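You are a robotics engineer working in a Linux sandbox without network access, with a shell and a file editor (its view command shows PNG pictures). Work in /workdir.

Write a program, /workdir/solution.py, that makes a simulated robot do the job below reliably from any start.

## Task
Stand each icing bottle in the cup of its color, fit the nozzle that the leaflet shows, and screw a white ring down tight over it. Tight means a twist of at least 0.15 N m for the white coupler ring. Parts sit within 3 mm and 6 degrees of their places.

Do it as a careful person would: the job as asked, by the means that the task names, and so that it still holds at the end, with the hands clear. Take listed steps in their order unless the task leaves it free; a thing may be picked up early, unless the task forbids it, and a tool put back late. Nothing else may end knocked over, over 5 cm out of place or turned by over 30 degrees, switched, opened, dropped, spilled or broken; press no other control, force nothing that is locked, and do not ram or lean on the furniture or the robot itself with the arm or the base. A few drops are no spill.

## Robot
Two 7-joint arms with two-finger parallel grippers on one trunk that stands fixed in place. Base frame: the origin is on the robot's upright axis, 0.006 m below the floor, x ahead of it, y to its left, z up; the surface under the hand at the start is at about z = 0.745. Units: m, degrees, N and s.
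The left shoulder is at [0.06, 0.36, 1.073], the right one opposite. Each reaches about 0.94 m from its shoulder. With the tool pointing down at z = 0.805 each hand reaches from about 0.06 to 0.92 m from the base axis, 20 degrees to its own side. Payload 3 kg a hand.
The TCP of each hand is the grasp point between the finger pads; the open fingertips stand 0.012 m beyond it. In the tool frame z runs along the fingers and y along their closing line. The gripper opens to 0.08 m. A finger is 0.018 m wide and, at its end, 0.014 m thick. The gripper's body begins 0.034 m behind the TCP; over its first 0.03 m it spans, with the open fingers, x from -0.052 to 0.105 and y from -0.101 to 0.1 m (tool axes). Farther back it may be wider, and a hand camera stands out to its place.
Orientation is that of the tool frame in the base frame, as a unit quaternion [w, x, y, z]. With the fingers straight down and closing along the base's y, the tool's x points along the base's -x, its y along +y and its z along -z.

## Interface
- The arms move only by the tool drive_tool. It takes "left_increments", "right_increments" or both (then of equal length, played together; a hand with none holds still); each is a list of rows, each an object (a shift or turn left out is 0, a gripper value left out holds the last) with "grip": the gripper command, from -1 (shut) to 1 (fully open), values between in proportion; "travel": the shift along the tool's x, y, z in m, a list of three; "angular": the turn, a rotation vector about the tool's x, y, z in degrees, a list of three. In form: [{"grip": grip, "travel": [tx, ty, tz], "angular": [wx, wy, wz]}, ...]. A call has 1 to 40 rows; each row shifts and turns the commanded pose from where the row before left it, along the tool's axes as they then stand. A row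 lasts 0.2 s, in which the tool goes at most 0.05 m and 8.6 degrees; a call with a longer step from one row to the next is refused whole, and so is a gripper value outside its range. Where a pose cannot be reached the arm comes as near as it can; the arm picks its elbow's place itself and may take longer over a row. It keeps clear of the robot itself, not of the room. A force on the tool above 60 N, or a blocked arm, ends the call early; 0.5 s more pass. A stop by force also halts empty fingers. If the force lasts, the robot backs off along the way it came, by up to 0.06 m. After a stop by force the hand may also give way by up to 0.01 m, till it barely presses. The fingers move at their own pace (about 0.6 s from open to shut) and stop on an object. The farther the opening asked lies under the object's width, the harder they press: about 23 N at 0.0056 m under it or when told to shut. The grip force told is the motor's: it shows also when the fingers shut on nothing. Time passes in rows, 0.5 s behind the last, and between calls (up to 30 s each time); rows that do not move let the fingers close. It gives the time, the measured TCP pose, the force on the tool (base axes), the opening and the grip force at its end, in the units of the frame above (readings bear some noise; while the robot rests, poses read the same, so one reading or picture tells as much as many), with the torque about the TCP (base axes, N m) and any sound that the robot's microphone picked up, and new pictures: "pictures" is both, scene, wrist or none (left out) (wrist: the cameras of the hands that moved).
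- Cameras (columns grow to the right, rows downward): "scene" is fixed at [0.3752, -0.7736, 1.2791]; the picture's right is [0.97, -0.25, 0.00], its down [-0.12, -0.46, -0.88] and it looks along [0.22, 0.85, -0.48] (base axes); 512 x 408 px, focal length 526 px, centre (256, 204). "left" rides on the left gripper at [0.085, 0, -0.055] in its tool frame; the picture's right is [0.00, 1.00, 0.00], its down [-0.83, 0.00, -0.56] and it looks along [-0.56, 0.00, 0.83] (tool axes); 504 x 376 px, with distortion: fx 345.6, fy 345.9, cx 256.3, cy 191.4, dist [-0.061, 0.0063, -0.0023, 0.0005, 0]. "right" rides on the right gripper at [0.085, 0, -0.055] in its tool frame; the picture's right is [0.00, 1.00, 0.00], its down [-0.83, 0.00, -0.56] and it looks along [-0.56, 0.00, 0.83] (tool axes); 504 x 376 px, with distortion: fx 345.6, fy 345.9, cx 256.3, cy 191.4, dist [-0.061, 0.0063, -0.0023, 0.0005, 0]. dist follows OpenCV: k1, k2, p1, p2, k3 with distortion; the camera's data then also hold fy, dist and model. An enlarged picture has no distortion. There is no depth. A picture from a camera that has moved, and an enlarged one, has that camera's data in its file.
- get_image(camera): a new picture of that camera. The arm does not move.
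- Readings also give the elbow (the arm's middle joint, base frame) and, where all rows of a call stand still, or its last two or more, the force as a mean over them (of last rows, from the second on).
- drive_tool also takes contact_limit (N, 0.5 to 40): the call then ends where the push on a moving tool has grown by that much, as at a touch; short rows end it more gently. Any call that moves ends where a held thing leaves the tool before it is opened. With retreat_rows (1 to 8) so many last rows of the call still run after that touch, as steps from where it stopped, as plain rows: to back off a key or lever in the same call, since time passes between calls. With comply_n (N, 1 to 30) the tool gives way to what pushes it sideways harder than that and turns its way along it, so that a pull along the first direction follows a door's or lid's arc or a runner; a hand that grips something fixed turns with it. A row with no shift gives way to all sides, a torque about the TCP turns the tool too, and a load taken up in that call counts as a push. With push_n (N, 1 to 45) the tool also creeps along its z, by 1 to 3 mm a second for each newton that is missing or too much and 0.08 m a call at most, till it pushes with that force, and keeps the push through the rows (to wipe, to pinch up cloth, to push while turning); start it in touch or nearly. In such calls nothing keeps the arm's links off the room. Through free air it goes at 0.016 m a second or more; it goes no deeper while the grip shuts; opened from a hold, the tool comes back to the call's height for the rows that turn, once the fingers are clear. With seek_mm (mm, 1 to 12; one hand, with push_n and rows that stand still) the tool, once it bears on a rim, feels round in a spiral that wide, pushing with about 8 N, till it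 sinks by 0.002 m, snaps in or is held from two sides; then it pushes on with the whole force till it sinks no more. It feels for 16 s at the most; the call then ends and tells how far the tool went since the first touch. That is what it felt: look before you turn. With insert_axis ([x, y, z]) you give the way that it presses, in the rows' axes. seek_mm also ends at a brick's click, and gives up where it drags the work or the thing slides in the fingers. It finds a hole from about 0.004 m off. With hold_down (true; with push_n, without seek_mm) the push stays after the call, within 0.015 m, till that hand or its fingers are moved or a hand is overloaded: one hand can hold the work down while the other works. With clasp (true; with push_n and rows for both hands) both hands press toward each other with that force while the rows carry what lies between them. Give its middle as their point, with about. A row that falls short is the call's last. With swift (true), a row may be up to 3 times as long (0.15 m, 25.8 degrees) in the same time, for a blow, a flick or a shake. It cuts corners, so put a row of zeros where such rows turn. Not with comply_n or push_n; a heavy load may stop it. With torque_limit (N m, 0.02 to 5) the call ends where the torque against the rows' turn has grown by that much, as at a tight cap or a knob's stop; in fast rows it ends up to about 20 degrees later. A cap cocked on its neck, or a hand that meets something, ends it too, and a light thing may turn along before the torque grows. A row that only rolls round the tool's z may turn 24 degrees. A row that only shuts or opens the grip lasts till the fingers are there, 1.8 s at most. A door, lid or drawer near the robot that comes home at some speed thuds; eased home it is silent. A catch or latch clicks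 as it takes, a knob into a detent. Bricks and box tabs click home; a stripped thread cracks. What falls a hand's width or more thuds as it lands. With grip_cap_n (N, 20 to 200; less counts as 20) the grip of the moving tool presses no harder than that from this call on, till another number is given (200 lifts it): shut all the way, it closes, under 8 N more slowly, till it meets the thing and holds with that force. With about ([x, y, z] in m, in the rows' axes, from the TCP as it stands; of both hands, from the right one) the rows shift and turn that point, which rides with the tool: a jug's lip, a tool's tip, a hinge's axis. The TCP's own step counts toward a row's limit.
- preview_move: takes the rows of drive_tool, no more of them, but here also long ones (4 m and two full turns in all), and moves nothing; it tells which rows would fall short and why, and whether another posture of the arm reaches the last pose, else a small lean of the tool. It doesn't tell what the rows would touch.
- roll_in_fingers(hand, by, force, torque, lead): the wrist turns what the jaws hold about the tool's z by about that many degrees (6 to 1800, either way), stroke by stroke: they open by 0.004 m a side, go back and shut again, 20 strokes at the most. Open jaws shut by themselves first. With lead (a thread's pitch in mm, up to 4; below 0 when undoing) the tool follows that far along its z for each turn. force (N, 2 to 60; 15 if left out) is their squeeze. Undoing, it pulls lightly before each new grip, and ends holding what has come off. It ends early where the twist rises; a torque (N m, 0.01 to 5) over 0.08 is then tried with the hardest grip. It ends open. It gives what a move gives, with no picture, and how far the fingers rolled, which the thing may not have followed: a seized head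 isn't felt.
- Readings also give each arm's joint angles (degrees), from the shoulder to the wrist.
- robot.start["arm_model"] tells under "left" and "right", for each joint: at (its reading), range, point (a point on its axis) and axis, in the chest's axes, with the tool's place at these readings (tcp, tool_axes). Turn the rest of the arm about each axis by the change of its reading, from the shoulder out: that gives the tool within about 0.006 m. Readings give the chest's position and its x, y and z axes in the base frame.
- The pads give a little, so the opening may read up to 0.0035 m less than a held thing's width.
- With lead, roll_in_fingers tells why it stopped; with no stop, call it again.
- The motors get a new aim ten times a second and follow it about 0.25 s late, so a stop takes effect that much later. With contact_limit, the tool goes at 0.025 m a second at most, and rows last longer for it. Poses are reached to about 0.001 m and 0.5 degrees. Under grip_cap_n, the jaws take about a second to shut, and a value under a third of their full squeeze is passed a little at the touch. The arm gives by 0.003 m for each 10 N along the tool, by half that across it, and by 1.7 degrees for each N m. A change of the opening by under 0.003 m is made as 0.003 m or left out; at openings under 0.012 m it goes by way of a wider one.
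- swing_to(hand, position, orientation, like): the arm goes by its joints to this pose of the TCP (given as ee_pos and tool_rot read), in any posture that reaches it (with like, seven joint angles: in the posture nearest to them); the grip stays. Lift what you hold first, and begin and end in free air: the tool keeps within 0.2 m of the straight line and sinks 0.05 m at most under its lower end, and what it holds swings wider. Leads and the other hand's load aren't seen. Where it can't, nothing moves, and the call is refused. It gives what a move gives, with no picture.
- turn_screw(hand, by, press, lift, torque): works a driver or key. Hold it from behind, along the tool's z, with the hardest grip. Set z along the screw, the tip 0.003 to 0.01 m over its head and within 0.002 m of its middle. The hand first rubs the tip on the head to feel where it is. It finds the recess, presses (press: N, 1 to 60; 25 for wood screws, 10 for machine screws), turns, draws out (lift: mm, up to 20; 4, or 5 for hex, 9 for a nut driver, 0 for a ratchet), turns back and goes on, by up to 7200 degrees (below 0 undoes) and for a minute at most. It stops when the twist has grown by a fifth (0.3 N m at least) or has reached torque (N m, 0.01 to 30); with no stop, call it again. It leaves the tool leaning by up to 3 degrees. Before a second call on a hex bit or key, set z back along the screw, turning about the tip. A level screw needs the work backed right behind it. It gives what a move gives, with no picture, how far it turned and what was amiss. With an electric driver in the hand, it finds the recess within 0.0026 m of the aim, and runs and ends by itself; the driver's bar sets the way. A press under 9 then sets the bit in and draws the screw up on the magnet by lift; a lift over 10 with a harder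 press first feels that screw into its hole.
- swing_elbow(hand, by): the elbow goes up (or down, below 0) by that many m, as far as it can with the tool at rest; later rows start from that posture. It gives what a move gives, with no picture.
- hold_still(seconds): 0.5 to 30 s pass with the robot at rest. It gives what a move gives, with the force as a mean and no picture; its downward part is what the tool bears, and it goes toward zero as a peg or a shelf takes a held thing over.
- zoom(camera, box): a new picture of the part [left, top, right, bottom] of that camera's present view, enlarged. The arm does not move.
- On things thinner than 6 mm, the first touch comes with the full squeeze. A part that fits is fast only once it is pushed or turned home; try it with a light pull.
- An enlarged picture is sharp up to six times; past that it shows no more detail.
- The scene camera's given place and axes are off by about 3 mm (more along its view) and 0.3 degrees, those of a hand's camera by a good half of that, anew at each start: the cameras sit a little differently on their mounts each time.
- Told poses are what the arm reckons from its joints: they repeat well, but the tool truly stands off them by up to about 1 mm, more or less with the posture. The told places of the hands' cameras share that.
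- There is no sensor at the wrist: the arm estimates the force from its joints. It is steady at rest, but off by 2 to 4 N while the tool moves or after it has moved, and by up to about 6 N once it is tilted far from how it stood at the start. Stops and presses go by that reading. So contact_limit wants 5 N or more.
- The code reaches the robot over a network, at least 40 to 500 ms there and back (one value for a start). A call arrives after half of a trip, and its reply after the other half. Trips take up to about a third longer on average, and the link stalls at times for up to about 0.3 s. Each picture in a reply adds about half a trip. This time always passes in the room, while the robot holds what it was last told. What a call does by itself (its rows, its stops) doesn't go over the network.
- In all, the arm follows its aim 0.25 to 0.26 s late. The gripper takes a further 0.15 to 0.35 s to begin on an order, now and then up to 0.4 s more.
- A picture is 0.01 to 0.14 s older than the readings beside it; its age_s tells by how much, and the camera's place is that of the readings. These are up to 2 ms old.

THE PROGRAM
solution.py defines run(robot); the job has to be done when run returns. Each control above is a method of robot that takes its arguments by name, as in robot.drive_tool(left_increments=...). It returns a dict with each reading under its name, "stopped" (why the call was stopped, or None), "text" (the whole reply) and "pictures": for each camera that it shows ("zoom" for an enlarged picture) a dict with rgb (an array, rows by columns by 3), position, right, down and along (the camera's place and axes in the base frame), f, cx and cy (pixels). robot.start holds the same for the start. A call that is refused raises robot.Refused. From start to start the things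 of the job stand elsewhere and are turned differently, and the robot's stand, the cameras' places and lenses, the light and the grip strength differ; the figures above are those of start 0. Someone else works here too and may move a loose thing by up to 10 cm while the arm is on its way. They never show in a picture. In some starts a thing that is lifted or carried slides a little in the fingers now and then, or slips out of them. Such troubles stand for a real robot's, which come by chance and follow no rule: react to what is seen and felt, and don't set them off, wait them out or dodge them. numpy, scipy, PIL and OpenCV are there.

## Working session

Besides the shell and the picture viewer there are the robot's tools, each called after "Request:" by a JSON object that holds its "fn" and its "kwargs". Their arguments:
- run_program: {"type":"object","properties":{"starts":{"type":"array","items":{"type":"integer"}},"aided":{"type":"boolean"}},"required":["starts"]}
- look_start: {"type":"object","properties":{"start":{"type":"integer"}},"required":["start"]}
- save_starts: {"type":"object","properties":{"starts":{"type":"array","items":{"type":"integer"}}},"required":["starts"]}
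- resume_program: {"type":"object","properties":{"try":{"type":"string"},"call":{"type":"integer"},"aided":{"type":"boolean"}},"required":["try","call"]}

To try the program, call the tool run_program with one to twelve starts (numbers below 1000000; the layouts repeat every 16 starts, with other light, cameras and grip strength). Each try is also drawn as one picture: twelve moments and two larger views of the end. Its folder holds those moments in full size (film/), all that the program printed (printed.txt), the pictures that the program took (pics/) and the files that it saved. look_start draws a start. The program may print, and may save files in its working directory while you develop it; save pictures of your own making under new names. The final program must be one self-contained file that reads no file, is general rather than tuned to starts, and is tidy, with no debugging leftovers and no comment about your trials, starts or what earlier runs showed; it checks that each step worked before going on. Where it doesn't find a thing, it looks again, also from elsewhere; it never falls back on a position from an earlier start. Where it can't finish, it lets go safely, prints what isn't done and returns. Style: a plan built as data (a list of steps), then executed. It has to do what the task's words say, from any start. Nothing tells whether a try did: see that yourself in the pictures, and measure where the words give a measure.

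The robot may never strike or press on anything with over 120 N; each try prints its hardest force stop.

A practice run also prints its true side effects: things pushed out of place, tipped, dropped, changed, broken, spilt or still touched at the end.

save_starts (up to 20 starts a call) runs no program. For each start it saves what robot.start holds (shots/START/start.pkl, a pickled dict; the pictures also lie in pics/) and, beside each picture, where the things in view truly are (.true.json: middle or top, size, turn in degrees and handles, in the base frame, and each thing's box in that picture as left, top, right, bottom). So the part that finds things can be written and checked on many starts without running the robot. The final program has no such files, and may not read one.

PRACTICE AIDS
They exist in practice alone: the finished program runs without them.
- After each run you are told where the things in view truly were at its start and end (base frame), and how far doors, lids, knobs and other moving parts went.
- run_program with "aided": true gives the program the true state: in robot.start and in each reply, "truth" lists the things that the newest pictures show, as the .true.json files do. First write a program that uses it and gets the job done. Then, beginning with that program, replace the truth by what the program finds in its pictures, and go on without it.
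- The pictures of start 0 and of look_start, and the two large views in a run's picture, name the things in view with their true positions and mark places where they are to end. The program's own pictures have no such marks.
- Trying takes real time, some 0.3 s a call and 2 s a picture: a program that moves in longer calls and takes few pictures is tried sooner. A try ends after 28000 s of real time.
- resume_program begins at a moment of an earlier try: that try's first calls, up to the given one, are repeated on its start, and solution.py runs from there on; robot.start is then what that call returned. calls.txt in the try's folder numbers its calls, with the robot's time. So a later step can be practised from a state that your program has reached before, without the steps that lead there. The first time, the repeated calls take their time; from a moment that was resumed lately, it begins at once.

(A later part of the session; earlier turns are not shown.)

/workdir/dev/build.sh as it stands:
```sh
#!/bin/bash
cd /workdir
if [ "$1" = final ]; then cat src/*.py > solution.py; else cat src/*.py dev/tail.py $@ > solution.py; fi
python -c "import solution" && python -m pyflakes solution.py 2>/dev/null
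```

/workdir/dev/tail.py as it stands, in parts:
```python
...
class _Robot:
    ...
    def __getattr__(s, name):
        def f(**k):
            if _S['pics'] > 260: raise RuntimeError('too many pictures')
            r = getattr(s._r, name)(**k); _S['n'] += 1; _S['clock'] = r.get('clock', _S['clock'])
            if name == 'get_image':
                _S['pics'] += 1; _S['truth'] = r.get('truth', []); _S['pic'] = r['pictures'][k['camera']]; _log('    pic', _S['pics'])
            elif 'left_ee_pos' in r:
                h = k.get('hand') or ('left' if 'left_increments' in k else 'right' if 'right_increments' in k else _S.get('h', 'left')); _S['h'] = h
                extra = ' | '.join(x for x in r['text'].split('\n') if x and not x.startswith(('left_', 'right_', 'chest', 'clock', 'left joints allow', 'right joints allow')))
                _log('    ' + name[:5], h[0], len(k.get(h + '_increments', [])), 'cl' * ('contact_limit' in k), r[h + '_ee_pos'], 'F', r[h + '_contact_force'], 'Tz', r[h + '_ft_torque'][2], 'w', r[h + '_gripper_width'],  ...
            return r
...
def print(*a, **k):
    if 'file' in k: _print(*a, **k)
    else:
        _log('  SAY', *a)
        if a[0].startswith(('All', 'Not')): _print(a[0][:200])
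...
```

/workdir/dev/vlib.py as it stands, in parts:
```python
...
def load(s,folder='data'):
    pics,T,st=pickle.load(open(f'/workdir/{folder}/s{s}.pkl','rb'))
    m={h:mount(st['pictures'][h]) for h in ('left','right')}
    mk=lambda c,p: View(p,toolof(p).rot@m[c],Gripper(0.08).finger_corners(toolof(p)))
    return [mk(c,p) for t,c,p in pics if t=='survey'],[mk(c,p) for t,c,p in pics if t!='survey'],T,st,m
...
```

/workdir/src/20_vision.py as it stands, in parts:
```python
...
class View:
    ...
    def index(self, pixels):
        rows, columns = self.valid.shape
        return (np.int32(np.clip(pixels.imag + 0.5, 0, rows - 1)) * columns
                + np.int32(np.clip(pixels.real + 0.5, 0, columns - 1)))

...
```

Request:
{"fn": "run_program", "kwargs": {"starts": [200,201,202,203,204,205,206,207,208,209,210,211]}}

```text
start 200: the program ran to its end; ended at 1466 s after 846 calls; force stops 0; side effects: none; picture: runs/037_start200/film.png
truly, at the start (base frame, m): pink icing bottle middle [0.563, 0.409, 0.788], turned 150.0 degrees; gold star nozzle middle [0.811, -0.106, 0.767], turned -170.0 degrees; yellow icing bottle middle [0.425, 0.002, 0.788], turned -105.0 degrees; silver round nozzle middle [0.496, -0.174, 0.767], turned -119.0 degrees; green icing bottle middle [0.642, 0.191, 0.788], turned -5.0 degrees; blue ribbon nozzle middle [0.586, -0.016, 0.771], turned -79.0 degrees; white coupler ring middle [0.525, -0.251, 0.754], turned 11.0 degrees; white coupler ring middle [0.56, -0.152, 0.754], turned -86.0 degrees; white coupler ring middle [0.556, -0.366, 0.754], turned 108.0 degrees; nozzle peg board middle [0.649, -0.211, 0.755], turned -88.0 degrees; leaflet middle [0.865, 0.148, 0.87], turned -104.0 degrees
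truly, at the end (base frame, m): pink icing bottle middle [0.546, 0.116, 0.792], turned 18.0 degrees; gold star nozzle middle [0.546, 0.115, 0.845], turned 32.0 degrees; yellow icing bottle middle [0.549, 0.035, 0.792], turned 116.0 degrees; silver round nozzle middle [0.549, 0.035, 0.845], turned 74.0 degrees; green icing bottle middle [0.553, -0.048, 0.792], turned -71.0 degrees; blue ribbon nozzle middle [0.553, -0.048, 0.845], turned 175.0 degrees; white coupler ring middle [0.549, 0.035, 0.822], turned 174.0 degrees; white coupler ring middle [0.546, 0.116, 0.822], turned 130.0 degrees; white coupler ring middle [0.553, -0.048, 0.822], turned 0.0 degrees
the ring on the pink bottle took 0.54 N m
the ring on the yellow bottle took 0.36 N m
the ring on the green bottle took 0.49 N m
All done.

start 201: the program ran to its end; ended at 1469 s after 856 calls; force stops 0; side effects: none; picture: runs/037_start201/film.png
truly, at the start (base frame, m): pink icing bottle middle [0.622, 0.295, 0.779], turned -134.0 degrees; gold star nozzle middle [0.412, -0.178, 0.757], turned 34.0 degrees; yellow icing bottle middle [0.754, -0.03, 0.779], turned -18.0 degrees; silver round nozzle middle [0.716, -0.379, 0.757], turned -111.0 degrees; green icing bottle middle [0.745, 0.241, 0.779], turned 107.0 degrees; blue ribbon nozzle middle [0.821, -0.269, 0.757], turned 2.0 degrees; white coupler ring middle [0.756, 0.052, 0.743], turned 150.0 degrees; white coupler ring middle [0.637, -0.162, 0.743], turned 22.0 degrees; white coupler ring middle [0.539, -0.189, 0.743], turned -87.0 degrees; nozzle peg board middle [0.722, -0.181, 0.744], turned -89.0 degrees
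truly, at the end (base frame, m): pink icing bottle middle [0.624, 0.154, 0.783], turned 40.0 degrees; gold star nozzle middle [0.623, 0.154, 0.84], turned -109.0 degrees; yellow icing bottle middle [0.627, 0.068, 0.783], turned -115.0 degrees; silver round nozzle middle [0.627, 0.068, 0.84], turned 135.0 degrees; green icing bottle middle [0.629, -0.02, 0.783], turned -43.0 degrees; blue ribbon nozzle middle [0.629, -0.02, 0.84], turned -149.0 degrees; white coupler ring middle [0.624, 0.154, 0.816], turned -136.0 degrees; white coupler ring middle [0.627, 0.068, 0.816], turned 167.0 degrees; white coupler ring middle [0.629, -0.02, 0.816], turned -9.0 degrees
stand the green bottle in its cup: stopped in row 3 (left hand): the held thing left the tool; the commanded pose is now the measured one
empty the hand: the green bottle slipped out of the fingers
stand the green bottle in its cup: stopped in row 3 (left hand): the held thing left the tool; the commanded pose is now the measured one
empty the hand: the green bottle slipped out of the fingers
stand the green bottle in its cup: stopped in row 3 (left hand): the held thing left the tool; the commanded pose is now the measured one
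empty the hand: the green bottle slipped out of the fingers
stand the green bottle in its cup: stopped in row 3 (left hand): the held thing left the tool; the commanded pose is now the measured one
empty the hand: the green bottle slipped out of the fingers
the ring on the pink bottle took 0.38 N m
the ring on the yellow bottle took 0.42 N m
the ring on the green bottle took 0.27 N m
All done.

start 202: the program ran to its end; ended at 1148 s after 796 calls; force stops 0; side effects: none; picture: runs/037_start202/film.png
truly, at the start (base frame, m): pink icing bottle middle [0.715, 0.116, 0.782], turned -22.0 degrees; gold star nozzle middle [0.68, -0.19, 0.763], turned 27.0 degrees; yellow icing bottle middle [0.527, 0.336, 0.782], turned -174.0 degrees; silver round nozzle middle [0.655, -0.107, 0.764], turned -115.0 degrees; green icing bottle middle [0.779, -0.077, 0.782], turned 86.0 degrees; blue ribbon nozzle middle [0.746, -0.449, 0.76], turned 109.0 degrees; white coupler ring middle [0.78, 0.003, 0.747], turned -1.0 degrees; white coupler ring middle [0.555, -0.177, 0.747], turned -114.0 degrees; white coupler ring middle [0.551, -0.311, 0.747], turned -53.0 degrees; nozzle peg board middle [0.779, -0.26, 0.748], turned -81.0 degrees
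truly, at the end (base frame, m): pink icing bottle middle [0.636, 0.057, 0.786], turned -113.0 degrees; gold star nozzle middle [0.636, 0.057, 0.842], turned -34.0 degrees; yellow icing bottle middle [0.649, -0.028, 0.786], turned 105.0 degrees; silver round nozzle middle [0.649, -0.027, 0.842], turned 148.0 degrees; green icing bottle middle [0.664, -0.112, 0.786], turned 39.0 degrees; blue ribbon nozzle middle [0.665, -0.112, 0.842], turned 40.0 degrees; white coupler ring middle [0.636, 0.057, 0.818], turned -2.0 degrees; white coupler ring middle [0.649, -0.028, 0.818], turned -135.0 degrees; white coupler ring middle [0.664, -0.112, 0.818], turned -22.0 degrees
the ring on the pink bottle took 0.36 N m
the ring on the yellow bottle took 0.23 N m
the ring on the green bottle took 0.26 N m
All done.

start 203: the program ran to its end; ended at 1162 s after 737 calls; force stops 0; side effects: none; picture: runs/037_start203/film.png
truly, at the start (base frame, m): pink icing bottle middle [0.519, 0.208, 0.786], turned 108.0 degrees; gold star nozzle middle [0.56, -0.085, 0.764], turned -17.0 degrees; yellow icing bottle middle [0.609, 0.195, 0.786], turned 128.0 degrees; silver round nozzle middle [0.47, -0.221, 0.764], turned 79.0 degrees; green icing bottle middle [0.747, 0.038, 0.786], turned 125.0 degrees; blue ribbon nozzle middle [0.861, -0.197, 0.774], turned -37.0 degrees; white coupler ring middle [0.553, -0.265, 0.751], turned -94.0 degrees; white coupler ring middle [0.685, -0.214, 0.751], turned -134.0 degrees; white coupler ring middle [0.604, -0.425, 0.751], turned -120.0 degrees; leaflet middle [0.925, 0.092, 0.876], turned -85.0 degrees; nozzle peg board middle [0.84, -0.257, 0.752], turned -84.0 degrees
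truly, at the end (base frame, m): pink icing bottle middle [0.656, 0.088, 0.79], turned -58.0 degrees; gold star nozzle middle [0.656, 0.088, 0.845], turned -141.0 degrees; yellow icing bottle middle [0.669, 0.005, 0.79], turned 40.0 degrees; silver round nozzle middle [0.669, 0.004, 0.845], turned -47.0 degrees; green icing bottle middle [0.681, -0.078, 0.79], turned 6.0 degrees; blue ribbon nozzle middle [0.681, -0.079, 0.845], turned 159.0 degrees; white coupler ring middle [0.669, 0.005, 0.821], turned -88.0 degrees; white coupler ring middle [0.656, 0.088, 0.821], turned -117.0 degrees; white coupler ring middle [0.681, -0.078, 0.821], turned -101.0 degrees
the ring on the pink bottle took 0.28 N m
the ring on the yellow bottle took 0.21 N m
the ring on the green bottle took 0.24 N m
All done.

start 204: the program ran to its end; ended at 1160 s after 776 calls; force stops 0; side effects: none; picture: runs/037_start204/film.png
truly, at the start (base frame, m): pink icing bottle middle [0.466, 0.201, 0.776], turned -61.0 degrees; gold star nozzle middle [0.469, -0.258, 0.754], turned 90.0 degrees; yellow icing bottle middle [0.675, -0.112, 0.776], turned -93.0 degrees; silver round nozzle middle [0.405, -0.139, 0.754], turned -160.0 degrees; green icing bottle middle [0.639, 0.133, 0.776], turned -40.0 degrees; blue ribbon nozzle middle [0.553, -0.344, 0.744], turned 77.0 degrees; white coupler ring middle [0.447, -0.045, 0.741], turned 52.0 degrees; white coupler ring middle [0.524, -0.578, 0.741], turned -123.0 degrees; white coupler ring middle [0.787, -0.46, 0.741], turned 48.0 degrees; nozzle peg board middle [0.606, -0.369, 0.742], turned -107.0 degrees; leaflet middle [0.873, -0.154, 0.876], turned -105.0 degrees
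truly, at the end (base frame, m): pink icing bottle middle [0.557, -0.029, 0.78], turned 27.0 degrees; gold star nozzle middle [0.558, -0.029, 0.836], turned -155.0 degrees; yellow icing bottle middle [0.556, -0.115, 0.78], turned -60.0 degrees; silver round nozzle middle [0.557, -0.116, 0.836], turned -98.0 degrees; green icing bottle middle [0.555, -0.202, 0.78], turned -88.0 degrees; blue ribbon nozzle middle [0.556, -0.202, 0.836], turned -9.0 degrees; white coupler ring middle [0.557, -0.029, 0.812], turned -160.0 degrees; white coupler ring middle [0.555, -0.202, 0.812], turned -81.0 degrees; white coupler ring middle [0.556, -0.115, 0.812], turned -171.0 degrees
the ring on the pink bottle took 0.24 N m
the ring on the yellow bottle took 0.24 N m
the ring on the green bottle took 0.26 N m
All done.

start 205: the program ran to its end; ended at 1076 s after 751 calls; force stops 0; side effects: none; picture: runs/037_start205/film.png
truly, at the start (base frame, m): pink icing bottle middle [0.758, 0.171, 0.783], turned -14.0 degrees; gold star nozzle middle [0.42, -0.051, 0.761], turned -139.0 degrees; yellow icing bottle middle [0.767, 0.263, 0.783], turned 10.0 degrees; silver round nozzle middle [0.804, -0.26, 0.761], turned 26.0 degrees; green icing bottle middle [0.452, 0.237, 0.783], turned 96.0 degrees; blue ribbon nozzle middle [0.526, -0.371, 0.761], turned -165.0 degrees; white coupler ring middle [0.565, -0.269, 0.749], turned -124.0 degrees; white coupler ring middle [0.531, -0.195, 0.749], turned -83.0 degrees; white coupler ring middle [0.516, 0.015, 0.749], turned 2.0 degrees; nozzle peg board middle [0.72, -0.211, 0.75], turned -93.0 degrees
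truly, at the end (base frame, m): pink icing bottle middle [0.649, 0.125, 0.787], turned 149.0 degrees; gold star nozzle middle [0.649, 0.125, 0.841], turned 60.0 degrees; yellow icing bottle middle [0.644, 0.043, 0.787], turned -156.0 degrees; silver round nozzle middle [0.643, 0.042, 0.841], turned -142.0 degrees; green icing bottle middle [0.639, -0.04, 0.787], turned 49.0 degrees; blue ribbon nozzle middle [0.638, -0.04, 0.841], turned 171.0 degrees; white coupler ring middle [0.639, -0.04, 0.818], turned -5.0 degrees; white coupler ring middle [0.644, 0.043, 0.818], turned -83.0 degrees; white coupler ring middle [0.649, 0.125, 0.818], turned -28.0 degrees
the ring on the pink bottle took 0.34 N m
the ring on the yellow bottle took 0.34 N m
the ring on the green bottle took 0.50 N m
All done.

start 206: the program ran to its end; ended at 1355 s after 941 calls; force stops 0; side effects: none; picture: runs/037_start206/film.png
truly, at the start (base frame, m): pink icing bottle middle [0.718, -0.018, 0.776], turned -67.0 degrees; gold star nozzle middle [0.714, -0.232, 0.754], turned 137.0 degrees; yellow icing bottle middle [0.498, 0.122, 0.776], turned -7.0 degrees; silver round nozzle middle [0.389, -0.323, 0.754], turned 21.0 degrees; green icing bottle middle [0.704, -0.158, 0.776], turned 68.0 degrees; blue ribbon nozzle middle [0.709, -0.298, 0.754], turned -177.0 degrees; white coupler ring middle [0.454, -0.148, 0.741], turned 71.0 degrees; white coupler ring middle [0.476, -0.397, 0.741], turned 46.0 degrees; white coupler ring middle [0.582, -0.607, 0.741], turned -69.0 degrees; nozzle peg board middle [0.631, -0.392, 0.742], turned -97.0 degrees
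truly, at the end (base frame, m): pink icing bottle middle [0.584, -0.046, 0.781], turned 131.0 degrees; gold star nozzle middle [0.584, -0.047, 0.837], turned 1.0 degrees; yellow icing bottle middle [0.573, -0.133, 0.781], turned 130.0 degrees; silver round nozzle middle [0.573, -0.133, 0.837], turned 141.0 degrees; green icing bottle middle [0.562, -0.219, 0.781], turned -118.0 degrees; blue ribbon nozzle middle [0.563, -0.219, 0.837], turned 33.0 degrees; white coupler ring middle [0.584, -0.046, 0.813], turned 118.0 degrees; white coupler ring middle [0.573, -0.133, 0.813], turned 32.0 degrees; white coupler ring middle [0.562, -0.219, 0.813], turned 7.0 degrees
the ring on the pink bottle took 0.30 N m
the ring on the yellow bottle took 0.44 N m
the ring on the green bottle took 0.45 N m
All done.

start 207: the program ran to its end; ended at 1358 s after 875 calls; force stops 0; side effects: none; picture: runs/037_start207/film.png
truly, at the start (base frame, m): pink icing bottle middle [0.671, 0.326, 0.787], turned 30.0 degrees; gold star nozzle middle [0.48, -0.162, 0.763], turned -21.0 degrees; yellow icing bottle middle [0.74, 0.031, 0.787], turned -49.0 degrees; silver round nozzle middle [0.855, -0.243, 0.763], turned 82.0 degrees; green icing bottle middle [0.482, 0.043, 0.787], turned -31.0 degrees; blue ribbon nozzle middle [0.455, -0.057, 0.763], turned -36.0 degrees; white coupler ring middle [0.87, -0.148, 0.749], turned -133.0 degrees; white coupler ring middle [0.642, -0.227, 0.749], turned -109.0 degrees; white coupler ring middle [0.524, -0.257, 0.749], turned 105.0 degrees; nozzle peg board middle [0.725, -0.127, 0.75], turned -86.0 degrees
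truly, at the end (base frame, m): pink icing bottle middle [0.614, 0.207, 0.791], turned 82.0 degrees; gold star nozzle middle [0.614, 0.207, 0.85], turned 72.0 degrees; yellow icing bottle middle [0.62, 0.116, 0.791], turned 31.0 degrees; silver round nozzle middle [0.62, 0.116, 0.85], turned 128.0 degrees; green icing bottle middle [0.624, 0.025, 0.791], turned -127.0 degrees; blue ribbon nozzle middle [0.625, 0.025, 0.85], turned -134.0 degrees; white coupler ring middle [0.62, 0.116, 0.825], turned -65.0 degrees; white coupler ring middle [0.614, 0.207, 0.825], turned -68.0 degrees; white coupler ring middle [0.624, 0.025, 0.825], turned -33.0 degrees
the ring on the pink bottle took 0.32 N m
the ring on the yellow bottle took 0.30 N m
the ring on the green bottle took 0.35 N m
All done.

start 208: the program ran to its end; ended at 1012 s after 734 calls; force stops 0; side effects: none; picture: runs/037_start208/film.png
truly, at the start (base frame, m): pink icing bottle middle [0.73, 0.175, 0.786], turned -68.0 degrees; gold star nozzle middle [0.519, -0.066, 0.765], turned 117.0 degrees; yellow icing bottle middle [0.641, 0.296, 0.786], turned -24.0 degrees; silver round nozzle middle [0.619, -0.281, 0.765], turned -99.0 degrees; green icing bottle middle [0.539, 0.212, 0.786], turned -22.0 degrees; blue ribbon nozzle middle [0.562, 0.07, 0.765], turned 121.0 degrees; white coupler ring middle [0.749, 0.105, 0.753], turned 13.0 degrees; white coupler ring middle [0.66, -0.172, 0.753], turned -121.0 degrees; white coupler ring middle [0.705, -0.313, 0.753], turned -53.0 degrees; nozzle peg board middle [0.772, -0.212, 0.754], turned -84.0 degrees
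truly, at the end (base frame, m): pink icing bottle middle [0.648, 0.107, 0.79], turned -171.0 degrees; gold star nozzle middle [0.649, 0.107, 0.843], turned 41.0 degrees; yellow icing bottle middle [0.657, 0.028, 0.79], turned -147.0 degrees; silver round nozzle middle [0.657, 0.029, 0.843], turned 152.0 degrees; green icing bottle middle [0.666, -0.053, 0.79], turned -162.0 degrees; blue ribbon nozzle middle [0.666, -0.052, 0.843], turned -43.0 degrees; white coupler ring middle [0.648, 0.107, 0.82], turned 67.0 degrees; white coupler ring middle [0.657, 0.028, 0.82], turned -69.0 degrees; white coupler ring middle [0.666, -0.053, 0.82], turned -3.0 degrees
the ring on the pink bottle took 0.33 N m
the ring on the yellow bottle took 0.26 N m
the ring on the green bottle took 0.30 N m
All done.

start 209: the program ran to its end; ended at 1242 s after 875 calls; force stops 0; side effects: none; picture: runs/037_start209/film.png
truly, at the start (base frame, m): pink icing bottle middle [0.619, 0.355, 0.78], turned -11.0 degrees; gold star nozzle middle [0.698, -0.332, 0.758], turned 34.0 degrees; yellow icing bottle middle [0.758, -0.088, 0.78], turned 155.0 degrees; silver round nozzle middle [0.705, -0.19, 0.746], turned -114.0 degrees; green icing bottle middle [0.549, -0.119, 0.78], turned -145.0 degrees; blue ribbon nozzle middle [0.834, -0.191, 0.758], turned 34.0 degrees; white coupler ring middle [0.654, -0.197, 0.745], turned -115.0 degrees; white coupler ring middle [0.546, -0.197, 0.745], turned 4.0 degrees; white coupler ring middle [0.632, -0.373, 0.745], turned -76.0 degrees; nozzle peg board middle [0.773, -0.248, 0.746], turned -81.0 degrees; leaflet middle [0.894, 0.133, 0.87], turned -76.0 degrees
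truly, at the end (base frame, m): pink icing bottle middle [0.634, 0.07, 0.784], turned -5.0 degrees; gold star nozzle middle [0.633, 0.07, 0.839], turned 103.0 degrees; yellow icing bottle middle [0.646, -0.015, 0.784], turned 137.0 degrees; silver round nozzle middle [0.646, -0.015, 0.839], turned -126.0 degrees; green icing bottle middle [0.659, -0.1, 0.784], turned 96.0 degrees; blue ribbon nozzle middle [0.659, -0.099, 0.839], turned -76.0 degrees; white coupler ring middle [0.634, 0.07, 0.816], turned 98.0 degrees; white coupler ring middle [0.646, -0.015, 0.816], turned 125.0 degrees; white coupler ring middle [0.659, -0.1, 0.816], turned 24.0 degrees
the ring on the pink bottle took 0.30 N m
the ring on the yellow bottle took 0.33 N m
the ring on the green bottle took 0.25 N m
All done.

start 210: the program ran to its end; ended at 1218 s after 767 calls; force stops 0; side effects: none; picture: runs/037_start210/film.png
truly, at the start (base frame, m): pink icing bottle middle [0.555, 0.224, 0.781], turned -40.0 degrees; gold star nozzle middle [0.474, -0.485, 0.76], turned -142.0 degrees; yellow icing bottle middle [0.678, 0.143, 0.781], turned -5.0 degrees; silver round nozzle middle [0.739, -0.339, 0.76], turned 132.0 degrees; green icing bottle middle [0.689, 0.349, 0.781], turned -2.0 degrees; blue ribbon nozzle middle [0.671, -0.115, 0.76], turned -45.0 degrees; white coupler ring middle [0.339, -0.313, 0.747], turned 93.0 degrees; white coupler ring middle [0.451, -0.244, 0.747], turned 78.0 degrees; white coupler ring middle [0.487, -0.421, 0.747], turned -22.0 degrees; nozzle peg board middle [0.642, -0.326, 0.748], turned -92.0 degrees; leaflet middle [0.865, -0.001, 0.875], turned -104.0 degrees
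truly, at the end (base frame, m): pink icing bottle middle [0.562, 0.009, 0.785], turned -144.0 degrees; gold star nozzle middle [0.562, 0.01, 0.838], turned -170.0 degrees; yellow icing bottle middle [0.56, -0.074, 0.785], turned 6.0 degrees; silver round nozzle middle [0.56, -0.073, 0.838], turned 149.0 degrees; green icing bottle middle [0.558, -0.156, 0.785], turned -101.0 degrees; blue ribbon nozzle middle [0.557, -0.156, 0.838], turned -101.0 degrees; white coupler ring middle [0.56, -0.074, 0.816], turned -103.0 degrees; white coupler ring middle [0.562, 0.009, 0.816], turned 87.0 degrees; white coupler ring middle [0.558, -0.156, 0.816], turned 36.0 degrees
fit the nozzle on the green bottle: the blue nozzle is no longer where it was
the ring on the pink bottle took 0.28 N m
the ring on the yellow bottle took 0.37 N m
the ring on the green bottle took 0.40 N m
All done.

start 211: the program ran to its end; ended at 1400 s after 971 calls; force stops 0; side effects: none; picture: runs/037_start211/film.png
truly, at the start (base frame, m): pink icing bottle middle [0.752, 0.024, 0.787], turned -171.0 degrees; gold star nozzle middle [0.521, -0.213, 0.765], turned 137.0 degrees; yellow icing bottle middle [0.501, 0.167, 0.787], turned -115.0 degrees; silver round nozzle middle [0.572, -0.443, 0.765], turned 49.0 degrees; green icing bottle middle [0.743, -0.06, 0.787], turned -56.0 degrees; blue ribbon nozzle middle [0.825, -0.473, 0.765], turned 96.0 degrees; white coupler ring middle [0.752, -0.192, 0.752], turned 143.0 degrees; white coupler ring middle [0.571, -0.544, 0.752], turned -158.0 degrees; white coupler ring middle [0.613, -0.364, 0.752], turned 70.0 degrees; nozzle peg board middle [0.697, -0.387, 0.753], turned -92.0 degrees
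truly, at the end (base frame, m): pink icing bottle middle [0.62, -0.049, 0.791], turned 112.0 degrees; gold star nozzle middle [0.62, -0.049, 0.846], turned 81.0 degrees; yellow icing bottle middle [0.616, -0.134, 0.791], turned -131.0 degrees; silver round nozzle middle [0.616, -0.135, 0.846], turned 14.0 degrees; green icing bottle middle [0.613, -0.22, 0.791], turned -98.0 degrees; blue ribbon nozzle middle [0.614, -0.22, 0.846], turned 110.0 degrees; white coupler ring middle [0.62, -0.049, 0.823], turned -103.0 degrees; white coupler ring middle [0.613, -0.22, 0.823], turned 7.0 degrees; white coupler ring middle [0.616, -0.134, 0.823], turned -160.0 degrees
stand the yellow bottle in its cup: stopped in row 6 (left hand): the held thing left the tool; the commanded pose is now the measured one
empty the hand: the yellow bottle slipped out of the fingers
stand the yellow bottle in its cup: stopped in row 8 (left hand): the held thing left the tool; the commanded pose is now the measured one
empty the hand: the yellow bottle slipped out of the fingers
stand the yellow bottle in its cup: stopped in row 1 (right hand): the held thing left the tool; the commanded pose is now the measured one
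empty the hand: the yellow bottle slipped out of the fingers
the ring on the pink bottle took 0.46 N m
the ring on the yellow bottle took 0.42 N m
the ring on the green bottle took 0.40 N m
All done.
```

View /workdir/runs/037_start201/film.png

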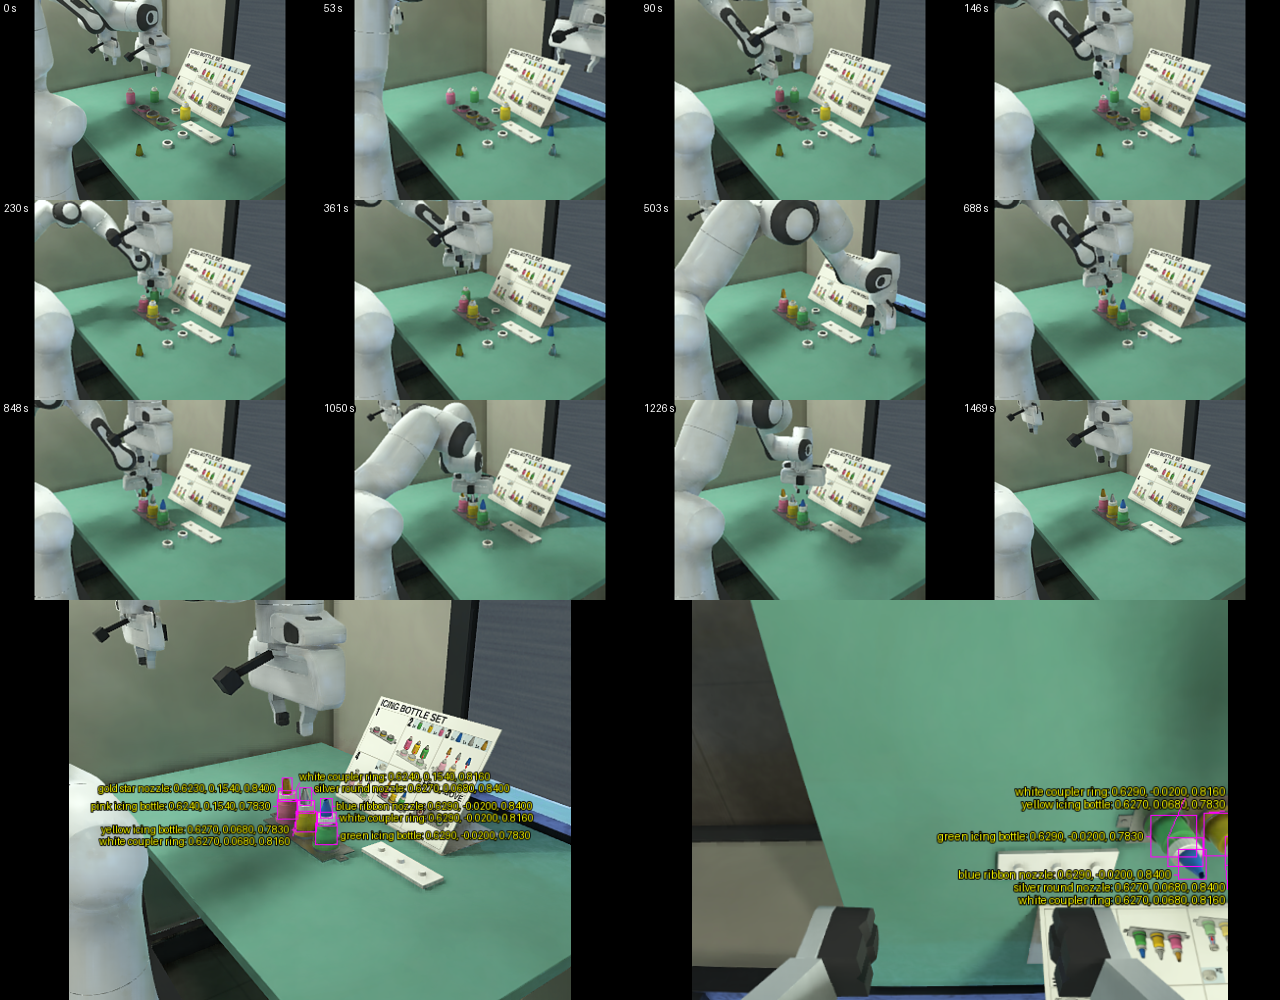

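```bash
cd /workdir; cp solution.py dev/solution_037.py; cat dev/pic.py; ls runs/037_start201/pics | wc -l; ls runs/037_start201/pics | head -5
```

```text
import cv2,numpy as np,glob,sys
run=sys.argv[1]; F=sorted([f for f in glob.glob(f'/workdir/runs/{run}/pics/*.png') if not f.split('/')[-1].startswith('000')],key=lambda f:int(f.split('/')[-1].split('_')[0]))
ims=[cv2.imread(F[int(n)-1]) for n in sys.argv[2:]]
while len(ims)%2 and len(ims)>1: ims.append(ims[0]*0)
cv2.imwrite('/workdir/dev/v.png',np.vstack([np.hstack(ims[i:i+2]) for i in range(0,len(ims),2)]))
246
000_left.json
000_left.png
000_right.json
000_right.png
000_scene.json
```

```bash
cd /workdir; cat > dev/e_bottles.py <<'E'
_mp = make_plan
def make_plan(job): return _mp(job)[:7]
E
sed -i "s/'w', r\[h + '_gripper_width'\], /'w', r[h + '_gripper_width'], 'g', r[h + '_grip_force'], /" dev/tail.py; dev/build.sh dev/e_bottles.py
```

```text
(no output)
```

Request:
{"fn": "run_program", "kwargs": {"starts": [201,211], "aided": true}}

```text
start 201: the program ran to its end; ended at 297 s after 165 calls; force stops 0; side effects: none; picture: runs/038_start201/film.png
truly, at the start (base frame, m): pink icing bottle middle [0.622, 0.295, 0.779], turned -134.0 degrees; gold star nozzle middle [0.412, -0.178, 0.757], turned 34.0 degrees; yellow icing bottle middle [0.754, -0.03, 0.779], turned -18.0 degrees; silver round nozzle middle [0.716, -0.379, 0.757], turned -111.0 degrees; green icing bottle middle [0.745, 0.241, 0.779], turned 107.0 degrees; blue ribbon nozzle middle [0.821, -0.269, 0.757], turned 2.0 degrees; white coupler ring middle [0.756, 0.052, 0.743], turned 150.0 degrees; white coupler ring middle [0.637, -0.162, 0.743], turned 22.0 degrees; white coupler ring middle [0.539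, -0.189, 0.743], turned -87.0 degrees; nozzle peg board middle [0.722, -0.181, 0.744], turned -89.0 degrees
truly, at the end (base frame, m): pink icing bottle middle [0.625, 0.154, 0.783], turned -150.0 degrees; gold star nozzle middle [0.412, -0.178, 0.757], turned 34.0 degrees; yellow icing bottle middle [0.627, 0.068, 0.783], turned -3.0 degrees; silver round nozzle middle [0.716, -0.379, 0.757], turned -111.0 degrees; green icing bottle middle [0.628, -0.02, 0.783], turned 107.0 degrees; blue ribbon nozzle middle [0.821, -0.269, 0.757], turned 2.0 degrees; white coupler ring middle [0.756, 0.052, 0.743], turned 150.0 degrees; white coupler ring middle [0.637, -0.162, 0.743], turned 22.0 degrees; white coupler ring middle [0.539, -0.189, 0.743], turned -87.0 degrees
All done.

start 211: the program ran to its end; ended at 236 s after 143 calls; force stops 0; side effects: none; picture: runs/038_start211/film.png
truly, at the start (base frame, m): pink icing bottle middle [0.752, 0.024, 0.787], turned -171.0 degrees; gold star nozzle middle [0.521, -0.213, 0.765], turned 137.0 degrees; yellow icing bottle middle [0.501, 0.167, 0.787], turned -115.0 degrees; silver round nozzle middle [0.572, -0.443, 0.765], turned 49.0 degrees; green icing bottle middle [0.743, -0.06, 0.787], turned -56.0 degrees; blue ribbon nozzle middle [0.825, -0.473, 0.765], turned 96.0 degrees; white coupler ring middle [0.752, -0.192, 0.752], turned 143.0 degrees; white coupler ring middle [0.571, -0.544, 0.752], turned -158.0 degrees; white coupler ring middle [0.613, -0.364, 0.752], turned 70.0 degrees; nozzle peg board middle [0.697, -0.387, 0.753], turned -92.0 degrees
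truly, at the end (base frame, m): pink icing bottle middle [0.62, -0.048, 0.791], turned 179.0 degrees; gold star nozzle middle [0.521, -0.213, 0.765], turned 137.0 degrees; yellow icing bottle middle [0.617, -0.134, 0.791], turned -130.0 degrees; silver round nozzle middle [0.572, -0.443, 0.765], turned 49.0 degrees; green icing bottle middle [0.614, -0.219, 0.791], turned -37.0 degrees; blue ribbon nozzle middle [0.825, -0.473, 0.765], turned 96.0 degrees; white coupler ring middle [0.752, -0.192, 0.752], turned 143.0 degrees; white coupler ring middle [0.571, -0.544, 0.752], turned -158.0 degrees; white coupler ring middle [0.613, -0.364, 0.752], turned 70.0 degrees
All done.
```

```bash
cd /workdir; grep -v "^ *[0-9]* *[0-9.]* *[0-9]*     \(drive\|hold\|swing\|pic\)" runs/038_start201/log.txt | grep -v "seen\|has " | cut -c1-170 | tail -32; python - <<'E'
import json,glob
for f in sorted(glob.glob('/workdir/runs/037_start201/pics/*.json'))[30:70]:
    d=json.load(open(f)); print(f.split('/')[-1][:8],[round(x,3) for x in d['position']],end=' ; ')
E
```

```text
  56   96.2     9 == fit bottle pink
  63  113.0    10   LOST 23 pink bottle [622.4 296.6 779.8] t0 m0.74 err[ -8.6 -54.4   0.8]/0
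  63  113.0    10   NEW 23 pink bottle [631.2 350.8 779.6] t0 m0.81 err[ 0.2 -0.2  0.6]/0
  63  113.0    10 == fit bottle pink
  67  120.2    10   PICK pink bottle left cost 0.01 pitch 0 lean 0 twist -46 open 77 at [630.8 351.  792.8] tilt 0
  78  136.5    10   inhand0 pink bottle m0.87 d [-0.  -0.6] size 0.992 true off [-0.4 -0.2  1.1] tilt 0
  78  136.5    10   PUT left cost 0.01 pitch 0 lean 0 twist -50 open 77 at [625.4 155.8 796.7] tilt 0
  81  140.2    10   inhand1 pink bottle m0.26 d [-0.6  4.4] size 1.001 true off [-0.4 -0.6 44.4] tilt 0
  81  140.2    10   SLID
  81  140.2    10   PUT left cost 3.02 pitch 0 lean 0 twist -56 open 77 at [512.1 136.  792.6] tilt 0
  82  141.9    10   SETBACK stopped in row 1 (left hand): the held thing left the tool; the commanded pose is now the measured one
  82  141.9    10   SAY stand the pink bottle in its cup: stopped in row 1 (left hand): the held thing left the tool; the commanded pose is now the measured one
  82  141.9    10 == recover
  84  146.3    10   SETBACK the pink bottle slipped out of the fingers
  84  146.3    10   SAY empty the hand: the pink bottle slipped out of the fingers
  84  146.3    10 == fit bottle pink
  84  146.3    10 == search ['pink']
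  91  156.8    11   NEW 31 pink bottle [623.8 155.4 784.4] t0 m0.59 err[-1.2  1.4  1.4]/0
  95  166.4    11 == fit bottle yellow
  99  175.5    11   PICK yellow bottle right cost 0.59 pitch 0 lean 0 twist 55 open 77 at [754.2 -29.6 793. ] tilt 0
 113  202.2    12   inhand0 yellow bottle m0.87 d [ 0.  -1.4] size 0.990 true off [ 0.3 -0.7  1.1] tilt 0
 113  202.2    12   PUT right cost 0.01 pitch 0 lean 0 twist 52 open 77 at [626.7  67.7 797.6] tilt 0
 116  207.3    12   inhand1 yellow bottle m0.87 d [ 0.  -0.1] size 0.998 true off [-0.3 -0.6  1.1] tilt 0
 124  220.8    12   lower -0.4 aim [-0.6  1.5] end [-0.4  0.3 -0.4]
 131  231.3    12 == fit bottle green
 138  249.2    13   PICK green bottle left cost 0.07 pitch 0 lean 0 twist 95 open 77 at [744.8 241.1 792.9] tilt 0
 148  264.7    13   inhand0 green bottle m0.75 d [ 0.  -0.6] size 0.989 true off [0.4 0.1 0.8] tilt 0
 148  264.7    13   PUT left cost 0.06 pitch 0 lean 0 twist 71 open 77 at [628.4 -20.1 796.8] tilt 0
 152  273.0    13   inhand1 green bottle m0.65 d [-0.   0.1] size 1.001 true off [0.1 0.1 0.4] tilt 0
 156  281.2    13   lower -0.3 aim [0.2 1.6] end [ 0.2 -0.2 -0.3]
 165  296.6    14   SAY All done.
 165  296.6    14 == end
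106_left [0.726, 0.157, 0.933] ; 110_left [0.822, -0.028, 0.948] ; 112_left [0.642, 0.035, 0.907] ; 121_righ [0.672, -0.052, 0.903] ; 126_righ [0.671, -0.051, 0.848] ; 129_righ [0.552, 0.024, 0.896] ; 142_righ [0.538, 0.016, 0.934] ; 144_righ [0.729, 0.067, 0.933] ; 150_left [0.643, 0.241, 0.928] ; 153_left [0.832, 0.291, 0.929] ; 159_left [0.82, 0.283, 0.903] ; 164_left [0.819, 0.283, 0.849] ; 170_left [0.829, 0.387, 1.003] ; 172_left [0.577, 0.24, 1.005] ; 174_left [0.66, 0.387, 1.003] ; 176_left [0.679, 0.351, 0.929] ; 179_left [0.73, 0.163, 0.93] ; 184_left [0.688, 0.191, 0.904] ; 189_left [0.687, 0.191, 0.849] ; 194_left [0.599, 0.155, 1.004] ; 196_left [0.745, 0.41, 1.003] ; 199_left [0.598, 0.326, 1.003] ; 201_left [0.619, 0.333, 0.929] ; 203_left [0.809, 0.283, 0.929] ; 208_left [0.789, 0.303, 0.904] ; 213_left [0.789, 0.303, 0.849] ; 218_left [0.876, 0.349, 1.003] ; 221_left [0.584, 0.348, 1.005] ; 223_left [0.731, 0.095, 1.004] ; 225_left [0.638, 0.191, 0.929] ; 227_left [0.689, 0.38, 0.929] ; 229_left [0.689, 0.38, 0.928] ; 232_left [0.638, 0.191, 0.929] ; 237_left [0.646, 0.205, 0.903] ; 243_left [0.646, 0.205, 0.849] ; 249_left [0.561, 0.199, 1.004] ; 251_left [0.708, 0.451, 1.003] ; 253_left [0.561, 0.367, 1.004] ; 255_left [0.619, 0.324, 0.928] ; 258_left [0.808, 0.273, 0.928] ; 
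```

```bash
cd /workdir/runs; for d in 026* 031* 032* 034* 038*; do s=$(grep "SETBACK.*slipped\|SLID" $d/log.txt | awk '{printf "%s:%s%s ", $1, $6, ($4=="SLID"?"SLID":"-"$7)}'); [ -n "$s" ] && echo $d $s; done; grep -h -B1 "SLID" 026*/log.txt 03[1248]*/log.txt | grep inhand | cut -c1-130; awk '$1>=76 && $1<=84' 038_start201/log.txt | cut -c1-170
```

```text
026_start106 196:SLID 308:green-bottle 333:green-bottle 392:green-bottle 849:green-bottle
026_start113 258:SLID
026_start124 103:SLID
031_start106 153:pink-bottle 384:white-ring
031_start128 240:SLID
031_start130 162:gold-nozzle
031_start131 184:SLID
031_start133 69:pink-bottle
031_start137 245:SLID
032_start145 256:silver-nozzle 287:SLID 289:silver-nozzle
032_start147 146:SLID
032_start151 129:yellow-bottle 244:green-bottle
032_start172 275:SLID
034_start145 74:yellow-bottle 121:pink-bottle 149:SLID 152:pink-bottle
034_start159 315:SLID
034_start165 165:SLID 202:SLID
034_start166 93:pink-bottle 242:SLID
034_start171 174:SLID
038_start201 81:SLID 84:pink-bottle
 196  333.5    20   inhand1 green bottle m0.72 d [-0.   2.5] size 1.009 true off [1.  0.4 2.7] tilt 1
 258  367.6    25   inhand1 silver nozzle m0.79 d [0.  3.5] size 1.002 true off [ 0.8 -0.3  4.6] tilt 0
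 103  178.2    19   inhand1 pink bottle m0.83 d [-0.   2.1] size 0.988 true off [-1.2 -0.6  2.6] tilt 1
 240  336.3    18   inhand1 blue nozzle m0.80 d [-0.3 -2.3] size 1.056 true off [-0.7 -0.6 -0.7] tilt 1
 184  268.3    14   inhand1 silver nozzle m0.65 d [-0.  7.] size 0.955 true off [0.7 0.8 7.5] tilt 1
 245  380.0    20   inhand1 blue nozzle m0.68 d [0.4 1.2] size 0.945 true off [-0.7 -0.6  2.2] tilt 0
 287  494.5    54   inhand1 silver nozzle m0.74 d [0.3 4.2] size 1.014 true off [-0.1  0.3  2.5] tilt 0
 146  244.4    26   inhand1 green bottle m0.84 d [0.3 3.6] size 1.005 true off [-3.4 -0.3  4. ] tilt 1
 275  507.5    25   inhand1 blue nozzle m0.71 d [0.1 1.7] size 0.958 true off [-0.5 -0.3  0.5] tilt 0
 149  260.5    27   inhand1 pink bottle m0.17 d [-1.4  3.3] size 0.998 true off [-21.4  -1.2  37.8] tilt 57
 315  463.8    21   inhand1 blue nozzle m0.68 d [-0.3 -1.7] size 1.043 true off [ 1.5 -0.9  2.4] tilt 0
 165  231.9    18   inhand1 gold nozzle m0.72 d [0.1 1.8] size 0.953 true off [-0.4  0.8 -0.7] tilt 0
 202  279.5    20   inhand1 gold nozzle m0.70 d [0.4 1.4] size 0.946 true off [-0.   0.3  0.2] tilt 0
 242  333.6    21   inhand1 gold nozzle m0.72 d [0.3 1.3] size 0.952 true off [-0.4 -1.3 -1. ] tilt 0
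 174  238.0    15   inhand1 gold nozzle m0.23 d [-1.1  4.6] size 0.958 true off [-191.4  -46.5  112. ] tilt 0
  81  140.2    10   inhand1 pink bottle m0.26 d [-0.6  4.4] size 1.001 true off [-0.4 -0.6 44.4] tilt 0
  76  134.4    10     hold_ l 0  [0.631, 0.3511, 0.7924] F [-0.2, -0.2, -0.2] Tz 0.03 w 0.077 g 0.1 j [-1, 30, 2, 121, -2, 27, 2] ey 0.36 
  77  136.5    10     drive l 1  [0.6309, 0.3512, 0.7923] F [-0.1, -0.2, -0.2] Tz 0.02 w 0.05 g 18.9 j [-1, 30, 2, 121, -3, 27, 2] ey 0.36 
  78  136.5    10     pic 27
  78  136.5    10   inhand0 pink bottle m0.87 d [-0.  -0.6] size 0.992 true off [-0.4 -0.2  1.1] tilt 0
  78  136.5    10   PUT left cost 0.01 pitch 0 lean 0 twist -50 open 77 at [625.4 155.8 796.7] tilt 0
  79  138.3    10     drive l 1  [0.6307, 0.3518, 0.8372] F [1.4, 0.6, -3.0] Tz 0.02 w 0.05 g 18.6 j [-2, 24, 2, 122, -2, 32, 2] ey 0.36 
  80  140.2    10     drive l 5  [0.6248, 0.1549, 0.8408] F [-0.6, 1.3, 0.2] Tz -0.08 w 0.0502 g 0.1 j [11, 28, 8, 116, -6, 35, 9] ey 0.30 
  81  140.2    10     pic 28
  81  140.2    10   inhand1 pink bottle m0.26 d [-0.6  4.4] size 1.001 true off [-0.4 -0.6 44.4] tilt 0
  81  140.2    10   SLID
  81  140.2    10   PUT left cost 3.02 pitch 0 lean 0 twist -56 open 77 at [512.1 136.  792.6] tilt 0
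  82  141.9    10     drive l 3  [0.6157, 0.1539, 0.84] F [-0.4, 0.1, -0.3] Tz -0.15 w 0.0 g 8.0 j [11, 27, 8, 118, -6, 34, 9] ey 0.30 !! stopped in row 1 (left hand): th
  82  141.9    10   SETBACK stopped in row 1 (left hand): the held thing left the tool; the commanded pose is now the measured one
  82  141.9    10   SAY stand the pink bottle in its cup: stopped in row 1 (left hand): the held thing left the tool; the commanded pose is now the measured one
  82  141.9    10 == recover
  83  144.8    10     hold_ l 0  [0.6157, 0.154, 0.84] F [-0.8, 0.2, -0.5] Tz -0.13 w 0.0 g 8.2 j [11, 27, 8, 118, -6, 34, 9] ey 0.30 
  84  146.3    10     drive l 1  [0.6157, 0.154, 0.8401] F [-0.8, -0.2, -0.6] Tz -0.12 w 0.0201 g 0.0 j [11, 27, 8, 118, -6, 34, 9] ey 0.30 
  84  146.3    10   SETBACK the pink bottle slipped out of the fingers
  84  146.3    10   SAY empty the hand: the pink bottle slipped out of the fingers
  84  146.3    10 == fit bottle pink
  84  146.3    10 == search ['pink']
```

```bash
cd /workdir; sed -n '163,168p;188,193p;212,217p;242,247p' runs/037_start201/calls.txt | tr '\n' ';'; cat > solution.py <<'E'
def run(robot):
    def show(r): print(r['clock'], r['left_gripper_width'], r['left_grip_force'], r['left_contact_force'], r['left_ee_pos'], r['stopped'])
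    show(robot.hold_still(seconds=0.5))
    for i in range(3):
        show(robot.drive_tool(left_increments=[{'travel': [0, 0, -0.04]}]))
    show(robot.hold_still(seconds=1))
E
```

```text
163 285.0 s get_image;164 287.8 s drive_tool;165 288.2 s get_image;166 290.3 s drive_tool;167 290.7 s get_image;168 295.4 s drive_tool;188 329.7 s drive_tool;189 330.0 s get_image;190 334.8 s drive_tool;191 335.2 s get_image;192 336.6 s drive_tool;193 337.0 s get_image;212 371.8 s drive_tool;213 372.2 s get_image;214 375.7 s drive_tool;215 376.0 s get_image;216 378.1 s drive_tool;217 378.5 s get_image;242 423.4 s drive_tool;243 424.5 s drive_tool;244 424.8 s get_image;245 429.6 s drive_tool;246 429.9 s get_image;247 432.4 s drive_tool;
```

Request:
{"fn": "resume_program", "kwargs": {"try": "037_start201", "call": 213}}

```text
start 201: the program ran to its end; ended at 380 s after 5 calls; force stops 0; side effects: none; picture: runs/039_start201/film.png
truly, at the start (base frame, m): pink icing bottle middle [0.622, 0.295, 0.779], turned -134.0 degrees; gold star nozzle middle [0.412, -0.178, 0.757], turned 34.0 degrees; yellow icing bottle middle [0.754, -0.03, 0.779], turned -18.0 degrees; silver round nozzle middle [0.716, -0.379, 0.757], turned -111.0 degrees; green icing bottle middle [0.745, 0.241, 0.779], turned 107.0 degrees; blue ribbon nozzle middle [0.821, -0.269, 0.757], turned 2.0 degrees; white coupler ring middle [0.756, 0.052, 0.743], turned 150.0 degrees; white coupler ring middle [0.637, -0.162, 0.743], turned 22.0 degrees; white coupler ring middle [0.539, -0.189, 0.743], turned -87.0 degrees; nozzle peg board middle [0.722, -0.181, 0.744], turned -89.0 degrees
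truly, at the end (base frame, m): pink icing bottle middle [0.625, 0.155, 0.783], turned -150.0 degrees; gold star nozzle middle [0.412, -0.178, 0.757], turned 34.0 degrees; yellow icing bottle middle [0.627, 0.068, 0.783], turned -3.0 degrees; silver round nozzle middle [0.716, -0.379, 0.757], turned -111.0 degrees; green icing bottle middle [0.708, 0.273, 0.779], turned 120.0 degrees; blue ribbon nozzle middle [0.821, -0.269, 0.757], turned 2.0 degrees; white coupler ring middle [0.756, 0.052, 0.743], turned 150.0 degrees; white coupler ring middle [0.637, -0.162, 0.743], turned 22.0 degrees; white coupler ring middle [0.539, -0.189, 0.743], turned -87.0 degrees
373.7 0.0201 0.1 [-0.1, 0.8, -1.5] [0.7066, 0.366, 0.9477] None
374.8 0.0201 0.1 [0.2, 1.8, 1.3] [0.7062, 0.3664, 0.9879] None
376.7 0.0201 0.0 [0.2, -0.2, -2.5] [0.7063, 0.3659, 1.0276] None
377.8 0.0201 0.2 [-0.4, 0.5, -1.0] [0.7071, 0.3659, 1.0673] None
379.7 0.0201 0.0 [-0.4, -0.1, -0.2] [0.7069, 0.3658, 1.0672] None
```

```bash
cd /workdir; python - <<'E'
import glob
for run,want in (('037_start201',(164,189,213,243)),):
    F=sorted(int(f.split('/')[-1].split('_')[0]) for f in glob.glob(f'runs/{run}/pics/*.png') if not f.split('/')[-1].startswith('000'))
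    C=[l.split() for l in open(f'runs/{run}/calls.txt')]; G=[c for c in C if c[-1]=='get_image']
    print(len(F),len(G),[(w,F.index(w)+1,G[F.index(w)]) for w in want])
E
python dev/pic.py 037_start201 39 46 53 62
```

```text
120 120 [(164, 39, ['134', '233.6', 's', 'get_image']), (189, 46, ['156', '271.9', 's', 'get_image']), (213, 53, ['178', '309.6', 's', 'get_image']), (243, 62, ['206', '359.3', 's', 'get_image'])]
```

View /workdir/dev/v.png

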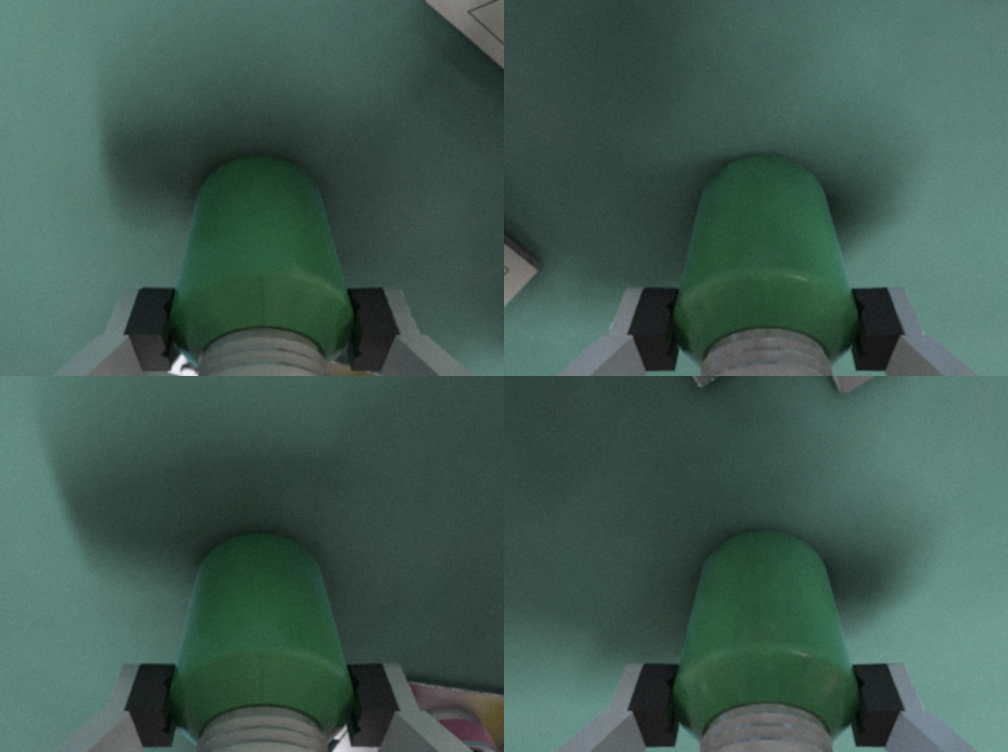

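```bash
cd /workdir; cat > solution.py <<'E'
def run(robot):
    def show(r): print(r['clock'], r['left_gripper_width'], r['left_grip_force'], r['left_contact_force'], r['left_ee_pos'], r['stopped'])
    show(robot.drive_tool(left_increments=[{'travel': [0, 0, -0.04]}] * 3))
    show(robot.hold_still(seconds=0.5))
    show(robot.hold_still(seconds=1))
E
```

```text
(no output)
```

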